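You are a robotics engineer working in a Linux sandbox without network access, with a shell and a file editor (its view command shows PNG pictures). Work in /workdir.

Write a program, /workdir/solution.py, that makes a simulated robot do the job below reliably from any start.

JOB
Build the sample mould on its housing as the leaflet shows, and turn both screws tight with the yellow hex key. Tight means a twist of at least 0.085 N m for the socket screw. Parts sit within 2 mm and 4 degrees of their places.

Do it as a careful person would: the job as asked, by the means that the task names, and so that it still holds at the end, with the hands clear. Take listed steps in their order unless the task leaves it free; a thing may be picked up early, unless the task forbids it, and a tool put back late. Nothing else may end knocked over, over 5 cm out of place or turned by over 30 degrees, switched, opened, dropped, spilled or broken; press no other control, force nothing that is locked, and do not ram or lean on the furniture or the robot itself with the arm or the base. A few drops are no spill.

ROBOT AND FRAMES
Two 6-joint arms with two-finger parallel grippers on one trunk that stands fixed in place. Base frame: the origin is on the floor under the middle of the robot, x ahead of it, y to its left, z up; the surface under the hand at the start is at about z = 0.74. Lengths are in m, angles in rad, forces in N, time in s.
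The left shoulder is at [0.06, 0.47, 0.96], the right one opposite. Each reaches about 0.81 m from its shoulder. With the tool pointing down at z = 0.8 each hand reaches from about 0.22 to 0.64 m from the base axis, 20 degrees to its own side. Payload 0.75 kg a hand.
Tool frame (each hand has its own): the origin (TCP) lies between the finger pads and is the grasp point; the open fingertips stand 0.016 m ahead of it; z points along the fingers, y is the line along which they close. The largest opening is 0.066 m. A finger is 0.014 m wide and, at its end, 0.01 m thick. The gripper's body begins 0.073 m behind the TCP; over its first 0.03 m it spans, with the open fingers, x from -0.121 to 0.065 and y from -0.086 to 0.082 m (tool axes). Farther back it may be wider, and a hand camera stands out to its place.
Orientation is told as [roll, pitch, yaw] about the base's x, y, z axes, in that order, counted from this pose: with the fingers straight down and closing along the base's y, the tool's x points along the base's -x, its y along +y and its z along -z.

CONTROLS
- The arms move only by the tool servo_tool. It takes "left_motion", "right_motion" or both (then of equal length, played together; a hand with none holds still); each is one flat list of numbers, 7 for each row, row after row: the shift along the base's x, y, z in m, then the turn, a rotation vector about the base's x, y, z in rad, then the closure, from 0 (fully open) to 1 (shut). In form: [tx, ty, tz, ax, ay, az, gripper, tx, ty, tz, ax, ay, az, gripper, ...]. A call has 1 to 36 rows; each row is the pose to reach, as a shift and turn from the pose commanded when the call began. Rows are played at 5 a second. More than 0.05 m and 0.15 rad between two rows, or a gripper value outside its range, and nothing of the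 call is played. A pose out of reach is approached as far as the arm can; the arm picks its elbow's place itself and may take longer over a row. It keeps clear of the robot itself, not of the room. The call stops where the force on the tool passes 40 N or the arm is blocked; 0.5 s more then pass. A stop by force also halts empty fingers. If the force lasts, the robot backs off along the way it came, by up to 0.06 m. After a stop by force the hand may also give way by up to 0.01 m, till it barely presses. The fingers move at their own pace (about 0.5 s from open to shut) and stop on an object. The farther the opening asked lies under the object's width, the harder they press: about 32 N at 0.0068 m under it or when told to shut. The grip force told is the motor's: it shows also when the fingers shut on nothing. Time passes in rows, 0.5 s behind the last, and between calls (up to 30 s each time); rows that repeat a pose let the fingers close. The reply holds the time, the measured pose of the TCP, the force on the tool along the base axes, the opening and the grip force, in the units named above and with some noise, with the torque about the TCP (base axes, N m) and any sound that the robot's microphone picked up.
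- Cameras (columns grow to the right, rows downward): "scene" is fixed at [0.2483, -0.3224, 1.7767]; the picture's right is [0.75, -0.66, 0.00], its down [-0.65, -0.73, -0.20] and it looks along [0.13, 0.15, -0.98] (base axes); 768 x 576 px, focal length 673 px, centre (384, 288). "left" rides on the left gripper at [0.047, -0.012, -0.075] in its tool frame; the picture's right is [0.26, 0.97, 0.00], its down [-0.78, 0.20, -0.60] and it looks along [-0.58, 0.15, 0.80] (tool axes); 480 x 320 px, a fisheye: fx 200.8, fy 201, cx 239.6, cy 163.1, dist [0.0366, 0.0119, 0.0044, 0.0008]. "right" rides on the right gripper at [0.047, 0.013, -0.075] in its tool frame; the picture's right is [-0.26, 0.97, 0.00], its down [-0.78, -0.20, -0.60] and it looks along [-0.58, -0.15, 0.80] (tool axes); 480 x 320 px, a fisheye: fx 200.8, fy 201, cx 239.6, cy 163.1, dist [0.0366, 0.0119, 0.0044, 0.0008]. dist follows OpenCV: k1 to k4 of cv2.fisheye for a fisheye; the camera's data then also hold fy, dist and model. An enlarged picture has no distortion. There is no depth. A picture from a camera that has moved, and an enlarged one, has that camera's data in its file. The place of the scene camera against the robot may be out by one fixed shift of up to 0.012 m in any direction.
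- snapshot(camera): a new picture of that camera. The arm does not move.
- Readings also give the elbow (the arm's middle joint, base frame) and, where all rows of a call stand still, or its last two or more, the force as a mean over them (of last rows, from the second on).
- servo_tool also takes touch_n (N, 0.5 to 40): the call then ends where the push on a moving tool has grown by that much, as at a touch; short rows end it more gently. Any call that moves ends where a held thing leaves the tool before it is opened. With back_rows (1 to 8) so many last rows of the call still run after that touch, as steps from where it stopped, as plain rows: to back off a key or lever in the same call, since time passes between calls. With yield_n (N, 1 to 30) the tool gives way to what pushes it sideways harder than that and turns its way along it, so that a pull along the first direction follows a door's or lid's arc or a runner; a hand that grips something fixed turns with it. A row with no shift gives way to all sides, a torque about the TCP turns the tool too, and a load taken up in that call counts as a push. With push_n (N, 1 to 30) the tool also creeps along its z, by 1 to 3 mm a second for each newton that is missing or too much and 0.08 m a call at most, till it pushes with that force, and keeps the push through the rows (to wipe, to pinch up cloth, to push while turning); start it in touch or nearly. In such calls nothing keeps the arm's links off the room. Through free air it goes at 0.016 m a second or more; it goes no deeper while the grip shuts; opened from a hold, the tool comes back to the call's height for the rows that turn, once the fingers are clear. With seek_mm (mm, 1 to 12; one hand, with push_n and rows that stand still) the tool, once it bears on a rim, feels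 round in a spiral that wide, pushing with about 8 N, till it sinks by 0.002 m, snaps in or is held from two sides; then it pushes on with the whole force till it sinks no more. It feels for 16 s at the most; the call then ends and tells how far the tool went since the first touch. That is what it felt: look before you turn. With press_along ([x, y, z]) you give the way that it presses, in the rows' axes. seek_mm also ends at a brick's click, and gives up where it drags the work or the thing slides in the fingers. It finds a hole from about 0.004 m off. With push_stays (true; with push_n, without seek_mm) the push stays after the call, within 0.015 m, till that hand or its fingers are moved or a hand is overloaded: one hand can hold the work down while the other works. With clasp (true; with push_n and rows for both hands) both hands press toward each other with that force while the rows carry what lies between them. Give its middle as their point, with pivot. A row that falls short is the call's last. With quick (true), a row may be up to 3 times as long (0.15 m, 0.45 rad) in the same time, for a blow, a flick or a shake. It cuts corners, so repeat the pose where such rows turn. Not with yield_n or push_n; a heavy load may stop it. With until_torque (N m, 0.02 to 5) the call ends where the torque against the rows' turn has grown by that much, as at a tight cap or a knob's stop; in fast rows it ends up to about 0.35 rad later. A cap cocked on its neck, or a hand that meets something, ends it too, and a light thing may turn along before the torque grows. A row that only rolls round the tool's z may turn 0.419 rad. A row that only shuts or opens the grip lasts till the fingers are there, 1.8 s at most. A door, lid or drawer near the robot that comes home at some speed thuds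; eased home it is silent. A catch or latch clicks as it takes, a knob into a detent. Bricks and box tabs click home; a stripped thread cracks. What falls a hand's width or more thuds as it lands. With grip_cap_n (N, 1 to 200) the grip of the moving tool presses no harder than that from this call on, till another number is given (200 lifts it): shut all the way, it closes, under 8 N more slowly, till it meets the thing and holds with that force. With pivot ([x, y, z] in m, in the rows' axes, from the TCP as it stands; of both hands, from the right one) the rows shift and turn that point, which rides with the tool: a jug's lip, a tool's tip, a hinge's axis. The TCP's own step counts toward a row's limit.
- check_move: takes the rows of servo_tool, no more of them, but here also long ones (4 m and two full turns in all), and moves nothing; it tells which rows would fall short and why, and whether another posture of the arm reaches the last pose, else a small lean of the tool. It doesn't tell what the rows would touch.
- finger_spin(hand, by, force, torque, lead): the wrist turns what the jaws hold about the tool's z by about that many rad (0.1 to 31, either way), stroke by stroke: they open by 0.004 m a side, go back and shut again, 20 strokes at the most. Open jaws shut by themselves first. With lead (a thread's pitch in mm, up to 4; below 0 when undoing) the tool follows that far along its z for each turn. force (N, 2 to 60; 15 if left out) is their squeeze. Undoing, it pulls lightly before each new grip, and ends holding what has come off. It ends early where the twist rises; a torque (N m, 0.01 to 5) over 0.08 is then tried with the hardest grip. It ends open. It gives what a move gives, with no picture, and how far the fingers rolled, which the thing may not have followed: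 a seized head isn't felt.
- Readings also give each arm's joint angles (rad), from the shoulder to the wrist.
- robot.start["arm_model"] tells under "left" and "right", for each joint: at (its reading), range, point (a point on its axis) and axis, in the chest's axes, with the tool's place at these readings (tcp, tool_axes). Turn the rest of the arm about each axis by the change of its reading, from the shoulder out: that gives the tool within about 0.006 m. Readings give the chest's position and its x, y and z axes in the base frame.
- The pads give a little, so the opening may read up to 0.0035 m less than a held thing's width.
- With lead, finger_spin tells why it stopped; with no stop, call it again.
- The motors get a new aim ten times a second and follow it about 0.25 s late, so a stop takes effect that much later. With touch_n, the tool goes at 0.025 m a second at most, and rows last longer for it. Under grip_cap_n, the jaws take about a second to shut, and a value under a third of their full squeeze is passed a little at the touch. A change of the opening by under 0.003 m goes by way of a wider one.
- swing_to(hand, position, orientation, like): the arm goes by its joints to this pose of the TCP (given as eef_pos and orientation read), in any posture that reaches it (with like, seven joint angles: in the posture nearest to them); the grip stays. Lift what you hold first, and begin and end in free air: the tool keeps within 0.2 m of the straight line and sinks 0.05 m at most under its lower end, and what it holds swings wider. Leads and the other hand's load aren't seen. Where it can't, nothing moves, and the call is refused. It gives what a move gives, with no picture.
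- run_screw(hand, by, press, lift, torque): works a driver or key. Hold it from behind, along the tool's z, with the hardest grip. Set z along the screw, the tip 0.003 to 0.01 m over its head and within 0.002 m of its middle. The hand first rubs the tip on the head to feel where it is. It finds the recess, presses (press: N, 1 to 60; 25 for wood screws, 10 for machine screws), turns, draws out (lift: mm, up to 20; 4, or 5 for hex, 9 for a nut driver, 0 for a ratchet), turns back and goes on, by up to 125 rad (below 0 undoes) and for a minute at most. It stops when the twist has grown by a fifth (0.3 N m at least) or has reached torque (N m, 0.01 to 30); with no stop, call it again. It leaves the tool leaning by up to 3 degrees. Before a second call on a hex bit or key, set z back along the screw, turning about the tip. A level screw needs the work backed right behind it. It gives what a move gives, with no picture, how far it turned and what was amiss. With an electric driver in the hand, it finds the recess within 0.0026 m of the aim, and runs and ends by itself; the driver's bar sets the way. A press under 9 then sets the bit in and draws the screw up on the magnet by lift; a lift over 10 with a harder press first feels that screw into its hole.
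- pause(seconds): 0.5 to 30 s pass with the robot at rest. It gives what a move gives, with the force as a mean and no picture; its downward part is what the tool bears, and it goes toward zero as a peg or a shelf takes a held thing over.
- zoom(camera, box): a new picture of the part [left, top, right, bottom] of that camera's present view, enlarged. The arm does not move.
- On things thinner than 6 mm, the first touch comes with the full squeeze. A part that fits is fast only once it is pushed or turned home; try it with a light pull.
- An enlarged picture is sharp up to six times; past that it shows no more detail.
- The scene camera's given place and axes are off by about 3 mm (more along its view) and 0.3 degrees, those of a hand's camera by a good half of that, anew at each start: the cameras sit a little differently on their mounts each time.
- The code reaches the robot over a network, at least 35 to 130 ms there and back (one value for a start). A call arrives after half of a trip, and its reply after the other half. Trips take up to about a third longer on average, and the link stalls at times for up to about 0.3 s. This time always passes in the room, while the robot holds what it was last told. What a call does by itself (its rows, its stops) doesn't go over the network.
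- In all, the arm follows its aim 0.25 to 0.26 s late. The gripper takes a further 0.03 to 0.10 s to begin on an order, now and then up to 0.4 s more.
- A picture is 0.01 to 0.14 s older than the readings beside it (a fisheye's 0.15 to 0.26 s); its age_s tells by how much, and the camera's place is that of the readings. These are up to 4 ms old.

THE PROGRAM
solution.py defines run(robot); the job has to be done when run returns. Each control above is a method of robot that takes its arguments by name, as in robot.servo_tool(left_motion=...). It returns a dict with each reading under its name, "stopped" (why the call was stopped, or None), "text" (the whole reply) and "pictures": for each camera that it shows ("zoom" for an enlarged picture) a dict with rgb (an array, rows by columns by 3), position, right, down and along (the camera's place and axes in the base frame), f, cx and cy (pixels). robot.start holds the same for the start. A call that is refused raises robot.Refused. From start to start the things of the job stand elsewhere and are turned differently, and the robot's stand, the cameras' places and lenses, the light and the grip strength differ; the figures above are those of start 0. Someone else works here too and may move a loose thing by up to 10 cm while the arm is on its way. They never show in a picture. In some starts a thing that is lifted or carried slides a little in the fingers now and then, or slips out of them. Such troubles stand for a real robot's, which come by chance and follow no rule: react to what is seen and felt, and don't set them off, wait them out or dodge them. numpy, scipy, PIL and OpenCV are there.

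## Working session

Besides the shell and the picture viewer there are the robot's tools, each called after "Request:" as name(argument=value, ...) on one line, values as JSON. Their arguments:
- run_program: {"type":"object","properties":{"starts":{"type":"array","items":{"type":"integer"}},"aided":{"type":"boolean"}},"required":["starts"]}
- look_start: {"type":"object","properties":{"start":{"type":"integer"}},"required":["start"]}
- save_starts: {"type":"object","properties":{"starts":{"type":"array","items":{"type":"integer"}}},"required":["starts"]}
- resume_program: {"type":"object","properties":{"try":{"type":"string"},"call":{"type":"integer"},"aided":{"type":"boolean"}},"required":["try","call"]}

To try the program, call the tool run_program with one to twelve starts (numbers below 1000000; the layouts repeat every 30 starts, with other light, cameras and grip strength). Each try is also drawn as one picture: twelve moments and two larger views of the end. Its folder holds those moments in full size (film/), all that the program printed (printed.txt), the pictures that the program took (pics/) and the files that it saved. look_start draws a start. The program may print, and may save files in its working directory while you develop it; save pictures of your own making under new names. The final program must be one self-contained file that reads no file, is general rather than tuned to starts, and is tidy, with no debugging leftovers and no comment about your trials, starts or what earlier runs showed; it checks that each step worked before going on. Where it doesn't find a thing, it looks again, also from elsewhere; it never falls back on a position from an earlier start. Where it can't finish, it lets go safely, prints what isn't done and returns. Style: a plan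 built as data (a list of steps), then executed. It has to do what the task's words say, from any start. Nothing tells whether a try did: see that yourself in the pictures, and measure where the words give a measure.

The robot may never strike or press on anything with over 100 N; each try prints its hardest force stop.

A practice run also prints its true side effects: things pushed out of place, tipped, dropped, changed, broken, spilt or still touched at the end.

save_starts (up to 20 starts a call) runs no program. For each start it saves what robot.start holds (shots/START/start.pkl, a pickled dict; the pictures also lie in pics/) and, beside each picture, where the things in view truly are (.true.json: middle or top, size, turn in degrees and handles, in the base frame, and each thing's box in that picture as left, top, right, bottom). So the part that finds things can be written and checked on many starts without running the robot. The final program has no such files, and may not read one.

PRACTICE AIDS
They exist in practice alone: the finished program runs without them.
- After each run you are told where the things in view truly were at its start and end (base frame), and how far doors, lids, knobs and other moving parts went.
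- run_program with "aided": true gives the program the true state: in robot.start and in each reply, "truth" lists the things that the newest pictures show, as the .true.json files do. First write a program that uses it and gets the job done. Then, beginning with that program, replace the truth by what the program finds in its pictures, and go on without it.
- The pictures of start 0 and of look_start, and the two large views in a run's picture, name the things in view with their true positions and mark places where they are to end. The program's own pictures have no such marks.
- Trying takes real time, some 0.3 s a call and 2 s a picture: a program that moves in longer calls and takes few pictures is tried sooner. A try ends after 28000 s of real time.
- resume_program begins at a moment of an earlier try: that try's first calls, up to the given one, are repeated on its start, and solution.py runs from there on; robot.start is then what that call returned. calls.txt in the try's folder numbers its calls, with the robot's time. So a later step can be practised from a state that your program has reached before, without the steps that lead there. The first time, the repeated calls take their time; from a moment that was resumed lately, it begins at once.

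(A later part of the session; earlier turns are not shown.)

```bash
cd /workdir && ls && wc -l src/*.py && ls runs | tail -30
```

```text
__pycache__
cam0.pkl
dev.py
e10.py
e11.py
e12.py
e13.py
e14.py
e15.py
e16.py
e17.py
e18.py
e2.py
e3.py
e4.py
e5.py
e6.py
e7.py
e8.py
e9.py
err0.pkl
err30.pkl
err60.pkl
g1.py
g10.py
g11.py
g12.py
g13.py
g14.py
g15.py
g16.py
g17.py
g18.py
g2.py
g3.py
g4.py
g5.py
g6.py
g7.py
g8.py
g9.py
hs.py
k0.py
k1.py
k2.py
kl.py
kl2.py
lg.py
map0.pkl
meas.py
mk.sh
mont.py
pics
rad.py
rect.py
runs
shots
sim1.py
solution.py
src
src_old
start0
t1.py
t2.py
t3.py
t4.py
t5.py
t6.py
t7.py
t8.py
tab.py
v
  154 src/a_kin.py
  165 src/b_shape.py
  237 src/c_fit.py
  134 src/d_models.py
   51 src/e_belief.py
  227 src/f_arm.py
  260 src/g_cell.py
  188 src/h_grips.py
  186 src/j_handle.py
  136 src/k_build.py
  178 src/m_screws.py
   41 src/x_exp.py
  120 src/y_dev.py
 2077 total
016_start3
016_start33
017_start33
017_start63
018_start63
018_start93
019_start63
020_start0
020_start14
020_start3
021_start3
022_start3
023_start3
024_start3
025_start3
026_start10
026_start13
026_start14
026_start2
027_start132
027_start134
027_start163
027_start195
027_start226
027_start258
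027_start30
027_start34
027_start67
027_start92
027_start98
```

```bash
cd /workdir && cat src/a_kin.py src/b_shape.py
```

```text
from collections import namedtuple
from functools import cached_property, lru_cache
from itertools import product

import cv2
import numpy as np
from scipy.linalg import block_diag
from scipy.spatial import ConvexHull
from scipy.spatial.transform import Rotation

# ---------------------------------------------------------------- rigid motions

UP = np.array([0.0, 0.0, 1.0])
TOOL_DOWN = np.diag([-1.0, 1.0, -1.0])
MM = 0.001
DEG = np.pi / 180


def rot(vector):
    return cv2.Rodrigues(np.asarray(vector, float).reshape(3, 1))[0]


def rotvec(matrix):
    return Rotation.from_matrix(matrix[:3, :3]).as_rotvec()


def pose(position=(0, 0, 0), axes=None):
    T = np.eye(4)
    T[:3, 3] = position
    if axes is not None:
        T[:3, :3] = axes
    return T


def flat(position, yaw):
    return pose(position, rot(UP * yaw))


def inv(T):
    return pose(-T[:3, :3].T @ T[:3, 3], T[:3, :3].T)


def carry(T, points):
    return np.asarray(points, float) @ T[:3, :3].T + T[:3, 3]


def shifted(T, shift):
    return pose(T[:3, 3] + shift, T[:3, :3])


def turned(T, vector, about):
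    R = rot(vector)
    return pose(about + R @ (T[:3, 3] - about), R @ T[:3, :3])


def between(A, B, share):
    turn = rotvec(B[:3, :3] @ A[:3, :3].T)
    return pose(A[:3, 3] + share * (B[:3, 3] - A[:3, 3]), rot(turn * share) @ A[:3, :3])


def gap(A, B):
    """The shift and the turn that lead from A to B, as one vector of six."""
    return np.r_[B[:3, 3] - A[:3, 3], rotvec(B[:3, :3] @ A[:3, :3].T)]


def nudged(T, step):
    return pose(T[:3, 3] + step[:3], rot(step[3:]) @ T[:3, :3])


def norm(v):
    return float(np.linalg.norm(v))


def unit(v):
    return np.asarray(v, float) / max(norm(v), 1e-12)


def wrap(angle, period=2 * np.pi):
    return (angle + period / 2) % period - period / 2


def yaw_of(T):
    return np.arctan2(T[1, 0], T[0, 0])


def tilt_of(T):
    return np.arccos(np.clip(T[2, 2], -1, 1))


def heading(angle):
    return np.array([np.cos(angle), np.sin(angle), 0.0])


# ---------------------------------------------------------------- kinematics

class Chain:
    """Forward and inverse kinematics of one arm, built from the robot's arm model."""

    REAL = [0, 1, 3, 4, 5, 6]

    def __init__(self, model, chest):
        points = np.array(model['point'])[self.REAL] + chest
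        self.limits = np.array(model['range'])[self.REAL]
        self.sign = np.sign(model['axis'][0][2])
        self.shoulder = points[1]
        self.upper = norm(points[2] - points[1])
        self.fore = norm(points[4] - points[2])
        self.hand = norm(np.array(model['tcp']) + chest - points[4])
        arm = points[2] - points[1]
        outward = heading(self.sign * model['at'][0])
        self.crook = np.arctan2(arm @ outward, arm[2]) - model['at'][1]

    def frames(self, q):
        """The tool's pose and, for each joint, a point on its axis and the axis."""
        R1 = rot(UP * self.sign * q[0])
        side = R1[:, 1]
        elbow = self.shoulder + self.upper * (rot(side * (q[1] + self.crook)) @ UP)
        R3 = R1 @ rot([0, q[1] + q[2], 0])
        wrist = elbow + self.fore * R3[:, 2]
        R4 = R3 @ rot([0, 0, self.sign * q[3]])
        R5 = R4 @ rot([0, q[4], 0])
        R6 = R5 @ rot([0, 0, self.sign * q[5]])
        points = np.array([self.shoulder, self.shoulder, elbow, wrist, wrist, wrist])
        axes = np.array([UP * self.sign, side, side, self.sign * R3[:, 2], R4[:, 1], self.sign * R5[:, 2]])
        return pose(wrist + self.hand * R6[:, 2], R6), points, axes

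    def fk(self, q):
        return self.frames(q)[0]

    def jacobian(self, q, point=(0, 0, 0)):
        T, points, axes = self.frames(q)
        return np.vstack([np.cross(axes, carry(T, point) - points).T, axes.T])

    def postures(self, poses):
        """Joint angles with the elbow up and the wrist unflipped, for any array of poses; NaN beyond reach."""
        d = np.moveaxis(poses[..., :3, 3] - self.hand * poses[..., :3, 2] - self.shoulder, -1, 0)
        cosine = ((d ** 2).sum(0) - self.upper ** 2 - self.fore ** 2) / (2 * self.upper * self.fore)
        bend = np.arccos(np.where(np.abs(cosine) < 1, cosine, np.nan))
        swing = np.arctan2(d[1], d[0])
        lean = np.arctan2(np.hypot(d[0], d[1]), d[2]) - np.arctan2(
            self.fore * np.sin(bend), self.upper + self.fore * cosine)
        x, y, z = np.moveaxis(poses[..., :3, :3], (-2, -1), (0, 1))
        x, y = np.cos(swing) * x + np.sin(swing) * y, np.cos(swing) * y - np.sin(swing) * x
        x, z = np.cos(lean + bend) * x - np.sin(lean + bend) * z, np.sin(lean + bend) * x + np.cos(lean + bend) * z
        return np.stack([self.sign * swing, lean - self.crook, bend + self.crook, self.sign * np.arctan2(y[2], x[2]),
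                         np.arccos(np.clip(z[2], -1, 1)), self.sign * np.arctan2(z[1], -z[0])], -1)

    def ik(self, T):
        q = self.postures(T)
        return None if np.isnan(q).any() else q

    def room(self, q):
        """How far the nearest joint is from its end."""
        return np.minimum(q - self.limits[:, 0], self.limits[:, 1] - q).min(-1)


# ---------------------------------------------------------------- shapes

class Solid:
    """A convex body, kept as the planes of its faces."""

    def __init__(self, corners):
        self.corners = np.asarray(corners, float)
        self.planes = np.unique(np.round(ConvexHull(self.corners).equations, 7), axis=0)
        self.middle = (self.corners.min(0) + self.corners.max(0)) / 2
        self.radius = np.linalg.norm(self.corners - self.middle, axis=1).max()

    def skeleton(self, step):
        """Points along the edges."""
        hull = ConvexHull(self.corners)
        points = [self.corners[hull.vertices]]
        for k, others in enumerate(hull.neighbors):
            for n in others[others > k]:
                a, b = self.corners[np.intersect1d(hull.simplices[k], hull.simplices[n])]
                if hull.equations[k, :3] @ hull.equations[n, :3] < 0.999 and norm(b - a) > step:
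                    points.append(np.linspace(a, b, int(norm(b - a) / step) + 2)[1:-1])
        return np.vstack(points)

    def outside(self, point):
        return (self.planes[:, :3] @ point + self.planes[:, 3]).max()

    def hides(self, eye, points, grown):
        at_eye = self.planes[:, :3] @ eye + self.planes[:, 3] - grown
        rate = (points - eye) @ self.planes[:, :3].T
        with np.errstate(divide='ignore', invalid='ignore'):
            t = -at_eye / rate
        enter = np.where(rate < 0, t, 0).max(1)
        leave = np.where(rate > 0, t, 1).min(1)
        return np.maximum(enter, 0) < np.minimum(leave, 1)


def box_corners(xs, ys, zs):
    return np.array([[x, y, z] for x in xs for y in ys for z in zs], float)


class Shape:
    """The visible edges of a thing and the solids that it fills. Sizes are given in mm."""

    def __init__(self, grain=6):
        self.lines, self.rings, self.flanks, self.solids = [], [], [], []
        self.grain = grain * MM

    def solid(self, corners):
        self.solids.append(Solid(np.asarray(corners, float) * MM))
        return self

    def outline(self, corners, closed=True):
        corners = np.asarray(corners, float) * MM
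        ends = np.roll(corners, -1, 0) if closed else corners[1:]
        self.lines += list(zip(corners, ends))
        return self

    def rectangle(self, xs, ys, z):
        return self.outline([(xs[0], ys[0], z), (xs[1], ys[0], z), (xs[1], ys[1], z), (xs[0], ys[1], z)])

    def block(self, xs, ys, zs, filled=True):
        for z in zs:
            self.rectangle(xs, ys, z)
        for x in xs:
            for y in ys:
                self.outline([(x, y, zs[0]), (x, y, zs[1])], closed=False)
        return self.solid(box_corners(xs, ys, zs)) if filled else self

    def ring(self, x, y, z, diameter):
        self.rings.append((np.array([x, y, z]) * MM, diameter / 2 * MM))
        return self

    def rod(self, x, y, zs, diameter, top=None, rims=(True, True)):
        """An upright cylinder or, with another diameter at its top, a cone."""
        widths = (diameter, top or diameter)
        self.flanks.append([(np.array([x, y, z]) * MM, d / 2 * MM) for z, d in zip(zs, widths)])
        for z, d, rim in zip(zs, widths, rims):
            if rim:
                self.ring(x, y, z, d)
        angles = np.arange(12) * np.pi / 6
        return self.solid([(x + d / 2 * np.cos(a), y + d / 2 * np.sin(a), z)
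                           for z, d in zip(zs, widths) for a in angles])

    @cached_property
    def corners(self):
        points = np.vstack([solid.corners for solid in self.solids])
        return points[ConvexHull(points).vertices]

    @cached_property
    def middle(self):
        return (self.corners.min(0) + self.corners.max(0)) / 2

    @cached_property
    def radius(self):
        return np.linalg.norm(self.corners - self.middle, axis=1).max()

    @cached_property
    def skeleton(self):
        return np.vstack([solid.skeleton(max(self.grain, solid.radius / 8)) for solid in self.solids])

    @cached_property
    def planes(self):
        most = max(len(solid.planes) for solid in self.solids)
        return np.stack([np.resize(solid.planes, (most, 4)) for solid in self.solids], 1)

    def distance(self, points, within):
        """How near the nearest of the points comes, up to a limit; below zero inside."""
        points = points[((points - self.middle) ** 2).sum(1) < (self.radius + within) ** 2]
        if not len(points):
            return within
        return min(within, (self.planes[..., :3] @ points.T + self.planes[..., 3:]).max(0).min())

    def edge_points(self, eye, step):
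        """Points on the edges as seen from the eye, their directions and the number of each one's edge."""
        lines = list(self.lines)
        for (low, r_low), (high, r_high) in self.flanks:
            away = max(norm((eye - low)[:2]), 1e-9)
            height = (eye - low)[2] / (high - low)[2]
            cosine = (r_low + (r_high - r_low) * height) / away
            if abs(cosine) < 0.9:
                for side in (-1, 1):
                    out = heading(np.arctan2(eye[1] - low[1], eye[0] - low[0]) + side * np.arccos(cosine))
                    lines.append((low + r_low * out, high + r_high * out))
        points, directions = [], []
        for a, b in lines:
            count = int(np.clip(norm(b - a) / step, 1, 80))
            points.append(a + (np.arange(count)[:, None] + 0.5) / count * (b - a))
            directions.append(np.tile(unit(b - a), (count, 1)))
        for middle, radius in self.rings:
            count = 2 * int(np.clip(2 * np.pi * radius / step, 5, 24))
            angles = np.arange(count) * 2 * np.pi / count
            cos, sin, zero = np.cos(angles), np.sin(angles), np.zeros(count)
            points.append(middle + radius * np.c_[cos, sin, zero])
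            directions.append(np.c_[-sin, cos, zero])
        numbers = np.repeat(np.arange(len(points)), [len(p) for p in points])
        return np.vstack(points), np.vstack(directions), numbers


class Node:
    """A pose, relative to a parent if there is one."""

    def __init__(self, T, parent=None, shape=None):
        self.T, self.parent, self.shape = T, parent, shape

    @property
    def world(self):
        return self.T if self.parent is None else self.parent.world @ self.T

    def lineage(self):
        return [self] + ([] if self.parent is None else self.parent.lineage())

    def sensitivity(self):
        """How the pose, in its own axes, changes with the numbers that the belief keeps for it."""
        return np.eye(6)

    def correct(self, step):
        self.T = self.T @ pose(step[:3], rot(step[3:]))


def spread_of(shift_mm, turn_deg, axes=np.eye(3)):
    """The covariance of a pose that may be off by so much along and about these axes."""
    sizes = np.r_[np.ones(3) * shift_mm * MM, np.ones(3) * turn_deg * DEG]
    both = block_diag(axes, axes)
    return both @ np.diag(sizes ** 2 + 1e-12) @ both.T
```

```bash
cd /workdir && cat src/c_fit.py src/d_models.py
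```

```text
# ---------------------------------------------------------------- pictures and edge fitting

DIRECTIONS = 8


def camera_pose(picture):
    axes = np.array([picture['right'], picture['down'], picture['along']], float).T
    u, _, vt = np.linalg.svd(axes)
    return pose(picture['position'], u @ vt)


class View:
    """An undistorted picture, the node of its camera and the things that may block it."""

    def __init__(self, picture, node, screens=()):
        self.rgb = np.asarray(picture['rgb'])[..., :3].astype(np.float32)
        self.f = float(picture['f'])
        self.centre = np.array([picture['cx'], picture['cy']], float) - 0.5
        self.size = np.array(self.rgb.shape[1::-1])
        self.node, self.screens = node, list(screens)
        self.smooth = cv2.GaussianBlur(self.rgb, (0, 0), 0.8)
        self.maps = {}

    def project(self, points):
        local = carry(inv(self.node.world), points)
        depth = np.maximum(local[..., 2:], 1e-4)
        return self.centre + self.f * local[..., :2] / depth, local[..., 2]

    def inside(self, pixels, border=3):
        return np.all((pixels > border) & (pixels < self.size - 1 - border), -1)

    def on_plane(self, pixels, height):
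        T = self.node.world
        flat_rays = (np.asarray(pixels, float) - self.centre) / self.f
        rays = np.concatenate([flat_rays, np.ones_like(flat_rays[..., :1])], -1) @ T[:3, :3].T
        return T[:3, 3] + rays * ((height - T[2, 3]) / rays[..., 2:])

    def colours(self, pixels):
        pixels = np.asarray(pixels, np.float32)
        grid = pixels.reshape(len(pixels), -1, 2)
        found = cv2.remap(self.smooth, grid[..., 0], grid[..., 1], cv2.INTER_LINEAR, borderMode=cv2.BORDER_REPLICATE)
        return found.reshape(pixels.shape[:-1] + (3,))

    def edge_evidence(self, blur, directions, pixels):
        """How much of an edge lies across these directions near these pixels."""
        if 0 not in self.maps:
            self.maps[0] = oriented_edges(self.smooth)
        shrink = max(1, blur // 2)
        if blur not in self.maps:
            kernel = np.ones((2 * int(blur / 2 + 0.5) + 1,) * 2, np.uint8)
            self.maps[blur] = np.array([
                cv2.GaussianBlur(cv2.dilate(m, kernel)[::shrink, ::shrink], (0, 0), 0.6 * blur / shrink)
                for m in self.maps[0]])
        maps = self.maps[blur]
        columns, rows = (np.clip((pixels[..., k] / shrink + 0.5).astype(np.int32), 0, maps.shape[2 - k] - 1)
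                         for k in (0, 1))
        return maps[directions, rows, columns]

    def clear(self, points, things):
        return in_sight(self.node.world[:3, 3], points, [(t.shape, t.world) for t in things], self.screens)


def in_sight(eye, points, bodies, screens):
    """Which points no body and no screen hides from the eye. Screens are less exact, so they count as larger."""
    seen = np.ones(len(points), bool)
    lengths = np.linalg.norm(points - eye, axis=1)
    rays = (points - eye) / lengths[:, None]

    def passing(middle, radius):
        along = np.clip(rays @ middle, 0, lengths)
        return seen & (middle @ middle - along * (2 * rays @ middle - along) < (radius + 2 * MM) ** 2)

    for (shape, T), grown in [(b, -0.12 * MM) for b in bodies] + [(s, 0.3 * MM) for s in screens]:
        if not shape.solids or not passing(carry(T, shape.middle) - eye, shape.radius).any():
            continue
        local_eye, local = (eye - T[:3, 3]) @ T[:3, :3], (points - T[:3, 3]) @ T[:3, :3]
        for solid in shape.solids:
            near = passing(carry(T, solid.middle) - eye, solid.radius)
            if near.any() and solid.outside(local_eye) > grown:
                seen[near] = ~solid.hides(local_eye, local[near], grown)
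    return seen


def oriented_edges(image, level=3.0):
    gx = cv2.Sobel(image, cv2.CV_32F, 1, 0, scale=1 / 8)
    gy = cv2.Sobel(image, cv2.CV_32F, 0, 1, scale=1 / 8)
    xx, yy, xy = (cv2.GaussianBlur(m.mean(2), (0, 0), 0.7) for m in (gx * gx, gy * gy, gx * gy))
    strength = np.sqrt(np.hypot(xx - yy, 2 * xy))
    weight = strength ** 2 / (strength ** 2 + level ** 2)
    cos, sin = (xx - yy) / (strength ** 2 + 1e-6), 2 * xy / (strength ** 2 + 1e-6)
    angles = np.arange(DIRECTIONS, dtype=np.float32) * np.float32(2 * np.pi / DIRECTIONS)
    return np.array([weight * np.maximum(cos * np.cos(a) + sin * np.sin(a), 0) ** 2 for a in angles], np.float32)


class Trace:
    """The edge points of one thing in one view, and how they move with the free nodes."""

    def __init__(self, view, thing, others, free, spacing):
        camera, T = view.node.world, thing.world
        eye = carry(inv(T), camera[:3, 3])
        step = spacing * max(norm(eye) - 0.03, 0.05) / view.f
        points, directions, numbers = thing.shape.edge_points(eye, step)
        points, directions = carry(T, points), directions @ T[:3, :3].T
        pixels, depth = view.project(points)
        along = view.project(points + 1e-4 * directions)[0] - pixels
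        speed = np.linalg.norm(along, axis=1)
        keep = view.inside(pixels) & (depth > 0.02) & (speed * depth > 0.2e-4 * view.f)
        keep[keep] = view.clear(points[keep], others)
        self.view, self.thing = view, thing
        self.pixels, self.numbers, points = pixels[keep], numbers[keep], points[keep]
        self.along = along[keep] / speed[keep, None]
        self.normals = self.along[:, ::-1] * [-1, 1]
        slope = (self.pixels - view.centre) / view.f
        lens = (camera[:3, :2].T[None] - slope[..., None] * camera[:3, 2]) * (view.f / depth[keep])[:, None, None]
        self.motion = np.zeros((len(points), 2, 6 * len(free)))
        for k, node in enumerate(free):
            sign = (node in thing.lineage()) - (node in view.node.lineage())
            if sign:
                W = node.world
                arms = np.cross((points - W[:3, 3])[:, None], lens)
                self.motion[..., 6 * k:6 * k + 6] = sign * np.concatenate([lens @ W[:3, :3], arms @ W[:3, :3]], -1)
        self.rows = np.einsum('ni,nij->nj', self.normals, self.motion)

    def search(self, reach):
        """The strongest few edges along each point's normal: their offsets and how sure each is."""
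        steps = np.arange(-reach - 1.5, reach + 1.6, 0.5)
        line = self.pixels[:, None] + steps[None, :, None] * self.normals[:, None]
        profile = sum(self.view.colours(line + s * self.along[:, None]) for s in (-1.5, 0, 1.5)) / 3
        slope = np.sqrt(((profile[:, 2:] - profile[:, :-2]) ** 2).mean(-1))
        left, middle, right = slope[:, :-2], slope[:, 1:-1], slope[:, 2:]
        peaks = np.where((middle > left) & (middle >= right), middle, 0)
        best = np.argsort(-peaks, 1)[:, :4]
        a, b, c, height = (np.take_along_axis(m, best, 1) for m in (left, middle, right, peaks))
        self.offsets = steps[2:-2][best] + 0.25 * (c - a) / np.maximum(2 * b - a - c, 1e-3) * (height > 0)
        self.sureness = height ** 2 / (height ** 2 + 2.5 ** 2) * np.sqrt(height / np.maximum(height[:, :1], 1e-6))


class Fit:
    """Moves the free nodes until the things' edges lie on the edges in the views."""

    def __init__(self, views, things, free, prior, blockers=()):
        self.views, self.things, self.free = list(views), list(things), list(free)
        self.blockers = list(dict.fromkeys(self.things + list(blockers)))
        self.start = [node.T.copy() for node in self.free]
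        self.prior = self.covariance = prior
        self.support, self.seen = {}, {}

    def traces(self, spacing):
        found = [Trace(view, thing, self.blockers, self.free, spacing) for view in self.views for thing in self.things]
        return [trace for trace in found if len(trace.pixels) > 2]

    def offset(self):
        steps = [inv(T) @ node.T for T, node in zip(self.start, self.free)]
        return np.concatenate([np.r_[S[:3, 3], rotvec(S)] for S in steps])

    def move(self, step):
        for node, part in zip(self.free, step.reshape(-1, 6)):
            Node.correct(node, part)

    def undo(self):
        for T, node in zip(self.start, self.free):
            node.T = T.copy()

    def run(self, tries=800):
        """Search as widely as the prior asks for, then refine."""
        traces = self.traces(9)
        if traces:
            root = np.linalg.cholesky(self.prior)
            rows = np.vstack([t.rows for t in traces]) @ root
            sweeps, ways = np.linalg.svd(rows / np.sqrt(len(rows)), full_matrices=False)[1:]
            if norm(sweeps) > 2.5:
                self.rough(traces, root @ ways[sweeps > 0.5][:8].T, norm(sweeps), tries)
            self.fine((7, 4, 3) if norm(sweeps) > 1.2 else (4, 3))
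        return self

    def rough(self, traces, root, sweep, tries):
        """A random search over the prior, narrowing round the best guesses."""
        random = np.random.default_rng(0)
        size = root.shape[1]
        guesses = random.standard_normal((tries, size)) * random.choice([0.7, 1.4], (tries, 1))
        guesses[0] = 0
        count = sum(len(t.pixels) for t in traces)
        for blur in [b for b in (12, 8, 8, 5, 5, 3, 3, 2, 2) if b <= max(3, 0.7 * sweep)]:
            score = -0.004 * (guesses ** 2).sum(1)
            for t in traces:
                kind = np.round(np.arctan2(t.normals[:, 1], t.normals[:, 0]) / np.pi * DIRECTIONS).astype(int)
                moves = (t.motion @ root).reshape(-1, size).astype(np.float32)
                at = (guesses.astype(np.float32) @ moves.T).reshape(tries, -1, 2) + t.pixels.astype(np.float32)
                score = score + t.view.edge_evidence(blur, kind % DIRECTIONS, at).sum(1) / count
            best = guesses[np.argsort(-score)[:tries // 25]]
            parents = best[(random.random(tries) ** 2 * len(best)).astype(int)]
            mix = best[random.integers(len(best), size=tries)] - best[random.integers(len(best), size=tries)]
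            guesses = parents + mix * random.random((tries, 1)) * 0.7 + random.standard_normal((tries, size)) * min(
                0.3, 0.25 * blur / sweep)
            guesses[:len(best)] = best
        self.move(root @ guesses[0])

    def fine(self, reaches=(8, 4, 3)):
        """Least squares on the edges found near each point, each weighed by how well it agrees."""
        information = np.linalg.inv(self.prior)
        for reach in reaches:
            traces = self.traces(5)
            self.support, self.seen = dict.fromkeys(self.things, 0.0), dict.fromkeys(self.things, 0)
            if not traces:
                break
            for t in traces:
                t.search(reach)
            rows = np.vstack([t.rows for t in traces])
            offsets = np.vstack([t.offsets for t in traces])
            sureness = np.vstack([t.sureness for t in traces])
            share = np.concatenate([1 / np.sqrt(np.bincount(t.numbers)[t.numbers]) for t in traces])
            pull, step = information @ self.offset(), np.zeros(len(information))
            for width in np.geomspace(reach / 2, max(0.8, reach / 6), 7):
                misses = offsets - (rows @ step)[:, None]
                likely = sureness * np.exp(-0.5 * (misses / width) ** 2)
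                weights = likely / (likely.sum(1, keepdims=True) + 0.15)
                scaled = weights * share[:, None] / max(0.6, 0.5 * width) ** 2
                normal = rows.T @ (rows * scaled.sum(1)[:, None]) + information
                step = np.linalg.solve(normal, rows.T @ (scaled * offsets).sum(1) - pull)
            self.covariance = np.linalg.inv(normal)
            self.move(step)
            hits = (sureness * np.exp(-0.5 * (misses / 1.2) ** 2)).max(1)
            for t, part in zip(traces, np.split(hits, np.cumsum([len(t.pixels) for t in traces]))):
                self.support[t.thing] += part.sum()
                self.seen[t.thing] += len(part)
        return self

    def quality(self, things=None):
        """The share of the things' visible edges that the views bear out."""
        things = self.things if things is None else things
        return sum(self.support.get(t, 0) for t in things) / (sum(self.seen.get(t, 0) for t in things) + 5)

    def spread(self, node):
        k = 6 * self.free.index(node)
        return self.covariance[k:k + 6, k:k + 6]


# ---------------------------------------------------------------- the things of the job, in mm

TABLE = 0.74


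def plate_shape(half_length, height, holes):
    shape = Shape().block((-half_length, half_length), (-25, 25), (0, height))
    for x, diameter in holes:
        for side in {x, -x}:
            shape.ring(side, 0, height, diameter)
    return shape


def core_plate_shape():
    shape = Shape().block((-70, 70), (-25, 25), (0, 20), filled=False)
    shape.block((-23.5, 23.5), (-16.5, 16.5), (12, 20), filled=False)
    shape.solid(box_corners((-70, 70), (-25, 25), (0, 12)))
    for side in (-1, 1):
        shape.solid(box_corners((side * 23.5, side * 70), (-25, 25), (0, 20)))
        shape.solid(box_corners((-70, 70), (side * 16.5, side * 25), (0, 20)))
        shape.ring(side * 38, 0, 20, 11).ring(side * 13, 0, 12, 7)
    return shape


def insert_shape():
    shape = Shape().block((-23, 23), (-16, 16), (0, 16))
    for side in (-1, 1):
        shape.rectangle((side * 6, side * 20), (-11, 11), 16).ring(side * 13, 0, 14.5, 7)
    shape.solids = [Solid(box_corners((-23, 23), (-16, 16), (0, 14.4)) * MM)]
    for side in (-1, 1):
        shape.solid(box_corners((-23, 23), (side * 11, side * 16), (0, 16)))
        shape.solid(box_corners((side * 20, side * 23), (-16, 16), (0, 16)))
    return shape


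def bush_shape():
    shape = Shape().rod(0, 0, (0, 11.5), 12).block((-27, 27), (-13, 13), (11.5, 19.2)).rod(0, 0, (19.2, 25.7), 18)
    return shape.ring(18, 0, 19.2, 7.4).ring(-18, 0, 19.2, 7.4)


def key_shape():
    shape = Shape().rod(0, 0, (0, 88), 5.3, rims=(True, False))
    for y in (-7, 7):
        for z in (89, 103):
            shape.outline([(-31, y, z), (31, y, z)], closed=False)
    for x in (-35, 35):
        for y in (-6, 6):
            shape.outline([(x, y, 91), (x, y, 101)], closed=False)
        for z in (90, 102):
            shape.outline([(x, -5, z), (x, 5, z)], closed=False)
    return shape.solid(box_corners((-35, 35), (-7, 7), (89, 103)))


def housing_shape():
    shape = Shape().block((-99.7, 99.7), (-44.6, 44.6), (0, 15.7))
    for side in (-1, 1):
        shape.block((side * 52.3, side * 69.9), (-24.7, 24.7), (15.7, 66))
        shape.rod(side * 38, 0, (15.7, 99.5), 9.8, rims=(True, False))
        shape.rod(side * 38, 0, (99.5, 103.7), 9.8, top=5.5, rims=(False, True))
        for y in (-36, 36):
            shape.ring(side * 91, y, 18, 4).ring(side * 91, y, 17, 8)
    return shape


def pin_rack_shape():
    shape = Shape().block((-70, 70), (-16, 16), (0, 11.9))
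    for x in (16, 58):
        shape.rod(x, 0, (11.9, 23), 8.7)
    return shape.ring(-55, 0, 11.9, 11).ring(-18, 0, 11.9, 11)


def screw_rack_shape():
    shape = Shape().block((-85, 85), (-16, 16), (0, 19.9))
    return shape.ring(-45, 0, 19.9, 13).ring(20, 0, 19.9, 7).ring(65, 0, 19.9, 7)


def leaflet_shape():
    return Shape(20).solid([(x, y, z) for x in (-210, 210) for y, z in ((-97, 0), (97, 0), (56, 265), (62, 265))])


SHAPES = {
    'ejector plate': plate_shape(50, 10, [(38, 11), (13, 11)]),
    'retainer plate': plate_shape(50, 10, [(38, 11), (13, 7)]),
    'core plate': core_plate_shape(),
    'cavity plate': plate_shape(70, 20, [(38, 11), (18, 6.5), (0, 13)]),
    'insert': insert_shape(),
    'bush': bush_shape(),
    'pin': Shape().rod(0, 0, (0, 5), 10).rod(0, 0, (5, 70.3), 6, rims=(True, False)).ring(0, 0, 71, 4.6),
    'spring': Shape().rod(0, 0, (0, 29), 19.6).ring(0, 0, 29, 11.7).ring(0, 0, 0, 11.7),
    'screw': Shape().rod(0, 0, (0, 14), 5.8, rims=(True, False)).rod(0, 0, (14, 19.7), 10).ring(0, 0, 20, 6.3),
    'key': key_shape(),
    'housing': housing_shape(),
    'pin rack': pin_rack_shape(),
    'screw rack': screw_rack_shape(),
    'leaflet': leaflet_shape(),
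    'key stand': Shape().block((-18, 18), (-18, 18), (0, 45)).ring(0, 0, 45, 7.4),
}

WEIGHTS = {'core plate': 3.3, 'cavity plate': 3.3, 'ejector plate': 1.2, 'retainer plate': 1.2, 'insert': 0.6}

FINGER_SECTIONS = [(15, -2, 8.5, 0, 2.5), (-35, -22, 26, 4, 24), (-52, -25, 31, 5, 27), (-73, -22, 27, 6, 27)]
FINGER_EDGES = [[(7.5, -0.17, 15), (-0.9, -0.17, 15)], [(-2.5, 0.15, 12.2), (-15.7, 3.84, -20)],
                [(8.4, 4, 13), (13.05, 13.56, -10)]]
PAD = ((-7, 7), (0, 10), (-5, 16))
HAND_BLOCKS = [((-20, 24), (-82, 82), (-105, -73)), ((-38, 32), (-82, 82), (-112, -90)),
               ((-40, 20), (-22, 22), (-140, -100)), ((-121, -62), (-26, 26), (-142, -93)),
               ((-70, -35), (-20, 20), (-138, -110)), ((-33, 33), (-33, 33), (-230, -135))]


@lru_cache(None)
def hand_shape(opening, camera_side, padded=True):
    """The gripper at this opening. The pads reach farther than the pictures show."""
    shape = Shape(5)
    for side in (-1, 1):
        shape.solid([(x, side * (opening / 2 + y), z) for z, back, front, inner, outer in FINGER_SECTIONS
                     for x in (back, front) for y in (inner, outer)])
        if padded:
            shape.solid((box_corners(*PAD) + [0, opening / 2, 0]) * [1, side, 1])
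    for block in HAND_BLOCKS:
        shape.solid(box_corners(*block))
    return shape.solid(box_corners((22, 65), (-14 * camera_side - 12, -14 * camera_side + 12), (-95, -71)))


def fingertip_shape(opening):
    shape = Shape()
    for side, edge in product((-1, 1), FINGER_EDGES):
        shape.outline((np.array(edge) + [0, opening / 2, 0]) * [1, side, 1], closed=False)
    return shape


PLATFORM = Shape(30).solid(box_corners((-300, 193), (-610, 610), (700, 846)))
LINK_SHAPE = Shape(30).solid(box_corners((-45, 45), (-45, 45), (-20, 300)))
```

```bash
cd /workdir && cat src/e_belief.py src/f_arm.py
```

```text
# ---------------------------------------------------------------- what is known, and how well

class Belief:
    """The joint covariance of all poses and of the arms' errors: an extended Kalman filter."""

    def __init__(self):
        self.P = np.zeros((0, 0))
        self.slots = {}

    def enter(self, node, spread):
        """Start afresh with this node."""
        if node not in self.slots:
            self.slots[node] = slice(len(self.P), len(self.P) + len(spread))
            self.P = block_diag(self.P, spread)
        self.fade(node, np.zeros(len(spread)), spread)

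    def loosen(self, node, spread):
        self.fade(node, np.ones(len(spread)), spread)

    def fade(self, node, kept, spread):
        slot = self.slots[node]
        self.P[slot] *= kept[:, None]
        self.P[:, slot] *= kept
        self.P[slot, slot] += spread

    def sensitivity(self, nodes):
        G = np.zeros((6 * len(nodes), len(self.P)))
        for k, node in enumerate(nodes):
            G[6 * k:6 * k + 6, self.slots[node]] = node.sensitivity()
        return G

    def spread(self, nodes):
        G = self.sensitivity(nodes)
        return G @ self.P @ G.T + 1e-12 * np.eye(len(G))

    def fit(self, views, things, blockers=()):
        nodes = [n for node in list(things) + [view.node for view in views] for n in node.lineage()]
        free = [node for node in dict.fromkeys(nodes) if node in self.slots]
        return Fit(views, things, free, self.spread(free), blockers)

    def absorb(self, fit):
        """Take over a fit's result, and what follows from it for everything else."""
        offset = fit.offset()
        fit.undo()
        gain = np.linalg.solve(fit.prior, self.sensitivity(fit.free) @ self.P).T
        self.P -= gain @ (fit.prior - fit.covariance) @ gain.T
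        self.P = (self.P + self.P.T) / 2
        for node, slot in self.slots.items():
            node.correct(gain[slot] @ offset)


# ---------------------------------------------------------------- the arms

WIDEST = 0.066
ERROR_SIZES = np.r_[np.array([0.7, 0.7, 0.7, 1.0, 3.0, 3.0]) * DEG, np.ones(3) * 8 * MM]
WOBBLE = np.r_[np.ones(3) * 1.0 * MM, np.ones(3) * 0.3 * DEG]
JITTER = np.r_[np.ones(3) * 0.1 * MM, np.ones(3) * 0.05 * DEG]
AIM_WEIGHTS = np.array([1, 1, 0.4, 0.025, 0.025, 0.025])
SAG = np.array([0, 50, 22, 75, 40, 0]) * 1e-3
GIVE = np.array([9, 4.6, 4, 12.5, 11.3, 50]) * 1e-3
STICKING = np.array([3, 10, 10.5, 3.5, 5, 4]) * 1e-3
JOINT_COSTS = np.array([0.1, 0.05, 0.05, 0.14, 0.14, 0.03])
CREEP_SHARES = np.array([0.85, 0.8, 0.7, 0.6, 0.6, 0.6])
CREEP_STEPS = np.array([0.5, 1.2, 1.65, 2, 2, 2]) * 1e-3


class Trouble(Exception):
    """A step went wrong in a way that another go may mend."""


class Stopped(Trouble):
    """The robot ended a move early."""


class Arm(Node):
    """One arm; the node is the pose where its tool truly is.

    The errors are the offsets of the six joints, the shift of the arm's base, and a rest that
    changes with the posture. The joints stick and sag, so each one is commanded beyond its aim.
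    """

    def __init__(self, robot, side, belief):
        super().__init__(np.eye(4))
        self.robot, self.side, self.belief = robot, side, belief
        self.sign = 1 if side == 'left' else -1
        self.chain = Chain(robot.start['arm_model'][side], np.array(robot.start['chest position']))
        self.errors = np.zeros(15)
        self.learnt, self.urge, self.restless = np.zeros((2, 6)), np.zeros(6), False
        self.opening, self.held, self.gripped, self.other = WIDEST, None, 0.0, None
        self.press = 0.0
        self.q = self.command = np.array(robot.start[side + '_joint angles'])[Chain.REAL]
        belief.enter(self, np.diag(np.r_[ERROR_SIZES, WOBBLE] ** 2))
        self.sense(robot.start)
        picture = robot.start['pictures'][side]
        self.camera = Node(inv(self.T) @ camera_pose(picture), self)
        self.lens = picture['f'], np.array([picture['cx'], picture['cy']]), np.array(picture['rgb'].shape[1::-1])
        belief.enter(self.camera, spread_of((2, 2, 3), 0.2))

    def true_pose(self, q):
        return nudged(shifted(self.chain.fk(q + self.errors[:6]), self.errors[6:9]), self.errors[9:])

    def joints_for(self, T):
        """The joint readings at which the tool is truly at this pose, or None."""
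        q = self.chain.ik(shifted(nudged(T, -self.errors[9:]), -self.errors[6:9]))
        return None if q is None else q - self.errors[:6]

    def sensitivity(self):
        G = np.c_[self.chain.jacobian(self.q + self.errors[:6]), np.eye(6)[:, :3], np.eye(6)]
        return block_diag(self.T[:3, :3].T, self.T[:3, :3].T) @ G

    def correct(self, step):
        self.errors += step
        self.T = self.true_pose(self.q)

    def sense(self, reply):
        axes = Rotation.from_euler('xyz', reply[self.side + '_orientation']).as_matrix() @ TOOL_DOWN
        coarse = np.array(reply[self.side + '_joint angles'])[Chain.REAL]
        q = self.chain.ik(pose(reply[self.side + '_eef_pos'], axes))
        q = coarse if q is None or np.abs(q - coarse).max() > 0.1 else q
        kept = np.exp(-norm(q - self.q) / 0.6)
        self.errors[9:] *= kept
        self.belief.fade(self, np.r_[np.ones(9), np.full(6, kept)],
                         np.diag(np.r_[np.zeros(9), WOBBLE ** 2 * (1 - kept ** 2) + JITTER ** 2]))
        self.q, self.T = q, self.true_pose(q)
        self.width = reply[self.side + '_grip_width']
        self.wrench = np.r_[reply[self.side + '_wrist_force'], reply[self.side + '_torque']]
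        self.shape = hand_shape(round(self.width / MM), self.sign)

    def call(self, control, **arguments):
        reply = getattr(self.robot, control)(**arguments)
        self.sense(reply)
        self.other.sense(reply)
        self.restless, self.urge = True, np.zeros(6)
        return reply

    def rest(self):
        """Take the strain off the joints, which would go on creeping towards their commands."""
        if self.restless:
            self.swing(self.q - self.band(self.q).mean(0))
            self.restless = False

    def bodies(self, q=None, loaded=True):
        """The shapes of the hand, of the two links and of the load, each with its pose."""
        q = self.q if q is None else q
        T, (_, points, axes) = self.true_pose(q), self.chain.frames(q)
        found = [(self.shape, T)]
        for a, b in (points[1:3], points[2:4]):
            along = unit(b - a)
            found.append((LINK_SHAPE, pose(a, np.c_[np.cross(axes[1], along), axes[1], along])))
        return found + ([(self.held.shape, T @ self.held.T)] if self.held and loaded else [])

    def band(self, q):
        """By how much each joint ends beyond its command when it turns forward (first row) and backward."""
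        T, points, axes = self.chain.frames(q)
        lever, outer = (np.cross(at - points, axes)[:, 2] for at in ((T[:3, 3] + points[3]) / 2, T[:3, 3]))
        load = (WEIGHTS.get(self.held.kind, 0) if self.held else 0) - self.press
        middle = SAG * lever + GIVE * outer * load
        half = STICKING * (1 + np.array([0, 2.3 * lever[1] + 0.16 * outer[1] * load, 0, 0, 0, 0]))
        return np.array([middle - half, middle + half]) + self.learnt

    def play(self, commands, openings=None, **stops):
        """Send joint commands as rows of poses."""
        openings = [self.opening] * len(commands) if openings is None else openings
        rows, last = [], self.command
        for command, opening in zip(commands, openings):
            step = gap(self.chain.fk(last), self.chain.fk(command))
            count = 1 + int(max(norm(step[:3]) / 0.044, norm(step[3:]) / 0.14))
            rows += [(last + (command - last) * (k + 1) / count, opening) for k in range(count)]
            last = command
        for first in range(0, len(rows), 36):
            begin = self.chain.fk(self.command)
            motion = [np.r_[gap(begin, self.chain.fk(command)), np.clip(1 - opening / WIDEST, 0, 1)]
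                      for command, opening in rows[first:first + 36]]
            self.command, self.opening = rows[first:first + 36][-1]
            self.check(self.call('servo_tool', **{self.side + '_motion': np.concatenate(motion).tolist()}, **stops))

    def swing(self, command):
        """Send one joint command. This is far more exact than a row."""
        T = self.chain.fk(command)
        try:
            reply = self.call('swing_to', hand=self.side, position=T[:3, 3].tolist(),
                              orientation=Rotation.from_matrix(T[:3, :3] @ TOOL_DOWN).as_euler('xyz').tolist(),
                              like=np.insert(command, 2, 0).tolist())
        except self.robot.Refused:
            return self.play([command])
        self.command = command
        self.check(reply)

    def check(self, reply):
        if reply['stopped']:
            self.command = self.q
            self.learnt[:] = 0
        if self.held and self.width < self.gripped - 1.8 * MM:
            raise Trouble(f'the {self.held.kind} has left the {self.side} hand')
        if reply['stopped']:
            raise Stopped(f'the {self.side} hand was stopped: {reply["stopped"]}')

    def commands_for(self, path):
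        """The commands that give these joint readings, and which way each joint turns last (or 0)."""
        lag, anchor, ways, commands = self.q - self.command, self.q, np.zeros(6), []
        for q in path:
            turning = np.abs(q - anchor) > 0.3e-3
            ways = np.where(turning, np.sign(q - anchor), ways)
            anchor = np.where(turning, q, anchor)
            command = q - np.where(ways == 0, lag, np.where(ways > 0, *self.band(q)))
            command[2] = max(command[2], self.chain.crook + 0.08)
            commands.append(command)
        return commands, ways

    def follow(self, path, **stops):
        """Go through these joint readings, one to a row."""
        self.learnt *= 0.5
        self.play(self.commands_for(path)[0], **stops)

    def step_to(self, q, free=True):
        """One short move. In free air, learn from where the joints end."""
        before = self.q
        (command,), ways = self.commands_for([q])
        slack = command - (q - before) - self.command
        if np.abs(q - before).max() > 8e-3 and np.abs(slack).max() > 12e-3:
            self.swing(self.command + 0.85 * slack)
        self.swing(command)
        if free:
            stuck = (self.q - before) * ways < np.minimum(0.3 * np.abs(q - before), 1.5e-3)
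            news = (self.q - q) * np.abs(ways) - stuck * ways * 0.05 * np.ptp(self.band(q), axis=0)
            self.learnt += np.where(ways > 0, [news, 0.3 * news], [0.3 * news, news])
            self.learnt = np.clip(self.learnt, -0.02, 0.02)

    def line_to(self, T, stride):
        """The joint readings along a straight line, so many metres apart."""
        step = gap(self.T, T)
        count = 1 + int(max(norm(step[:3]) / stride, norm(step[3:]) / (4 * stride)))
        path = [self.joints_for(between(self.T, T, (k + 1) / count)) for k in range(count)]
        if any(q is None for q in path) or np.abs(np.diff([self.q] + path, axis=0)).max() > 1.5:
            raise Trouble(f'the {self.side} hand cannot reach that far')
        return path

    def glide(self, T, stride=0.025, free=True):
        for q in self.line_to(T, stride):
            self.step_to(q, free)

    def miss(self, T, point):
        return np.r_[carry(T, point) - carry(self.T, point), gap(self.T, T)[3:]]

    def creep(self, T, point):
        """One step of a slow servo that brings a point of the tool to its place in this pose."""
        A = self.chain.jacobian(self.q + self.errors[:6], point) * AIM_WEIGHTS[:, None]
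        step = np.linalg.solve(A.T @ A + np.diag(JOINT_COSTS ** 2), A.T @ (self.miss(T, point) * AIM_WEIGHTS))
        urge = np.clip(np.where(step * self.urge > 0, self.urge + 0.28 * step, 1e-6 * step), -0.012, 0.012)
        band = self.band(self.q)
        lead = CREEP_SHARES * np.ptp(band, axis=0) / 2 * np.clip(step / CREEP_STEPS, -1, 1)
        self.swing(self.q - band.mean(0) + lead + 0.52 * step + urge)
        self.urge = urge

    def settle(self, T, point, sideways, height, tries=8):
        """Creep till the point is within so many mm of its place."""
        for _ in range(tries):
            miss = self.miss(T, point) / MM
            if norm(miss[:2]) < sideways and abs(miss[2]) < height:
                return
            self.creep(T, point)

    def grip(self, opening, pace=0.008):
        """Open or shut the fingers, by so many metres a row."""
        self.rest()
        count = int(np.clip(abs(opening - self.width) / pace, 1, 8))
        self.play([self.command] * (count + 2), list(np.linspace(self.width, opening, count + 1)[1:]) + [opening] * 2)
        return self.width

    def fisheye(self, points, T=None):
        """Where points lie in the hand camera's picture."""
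        f, centre, _ = self.lens
        local = carry(inv((self.T if T is None else T) @ self.camera.T), points)
        aside = np.linalg.norm(local[:, :2], axis=1, keepdims=True) + 1e-9
        angle = np.arctan2(aside, local[:, 2:])
        return centre + f * angle * (1 + 0.04 * angle ** 2) * local[:, :2] / aside
```

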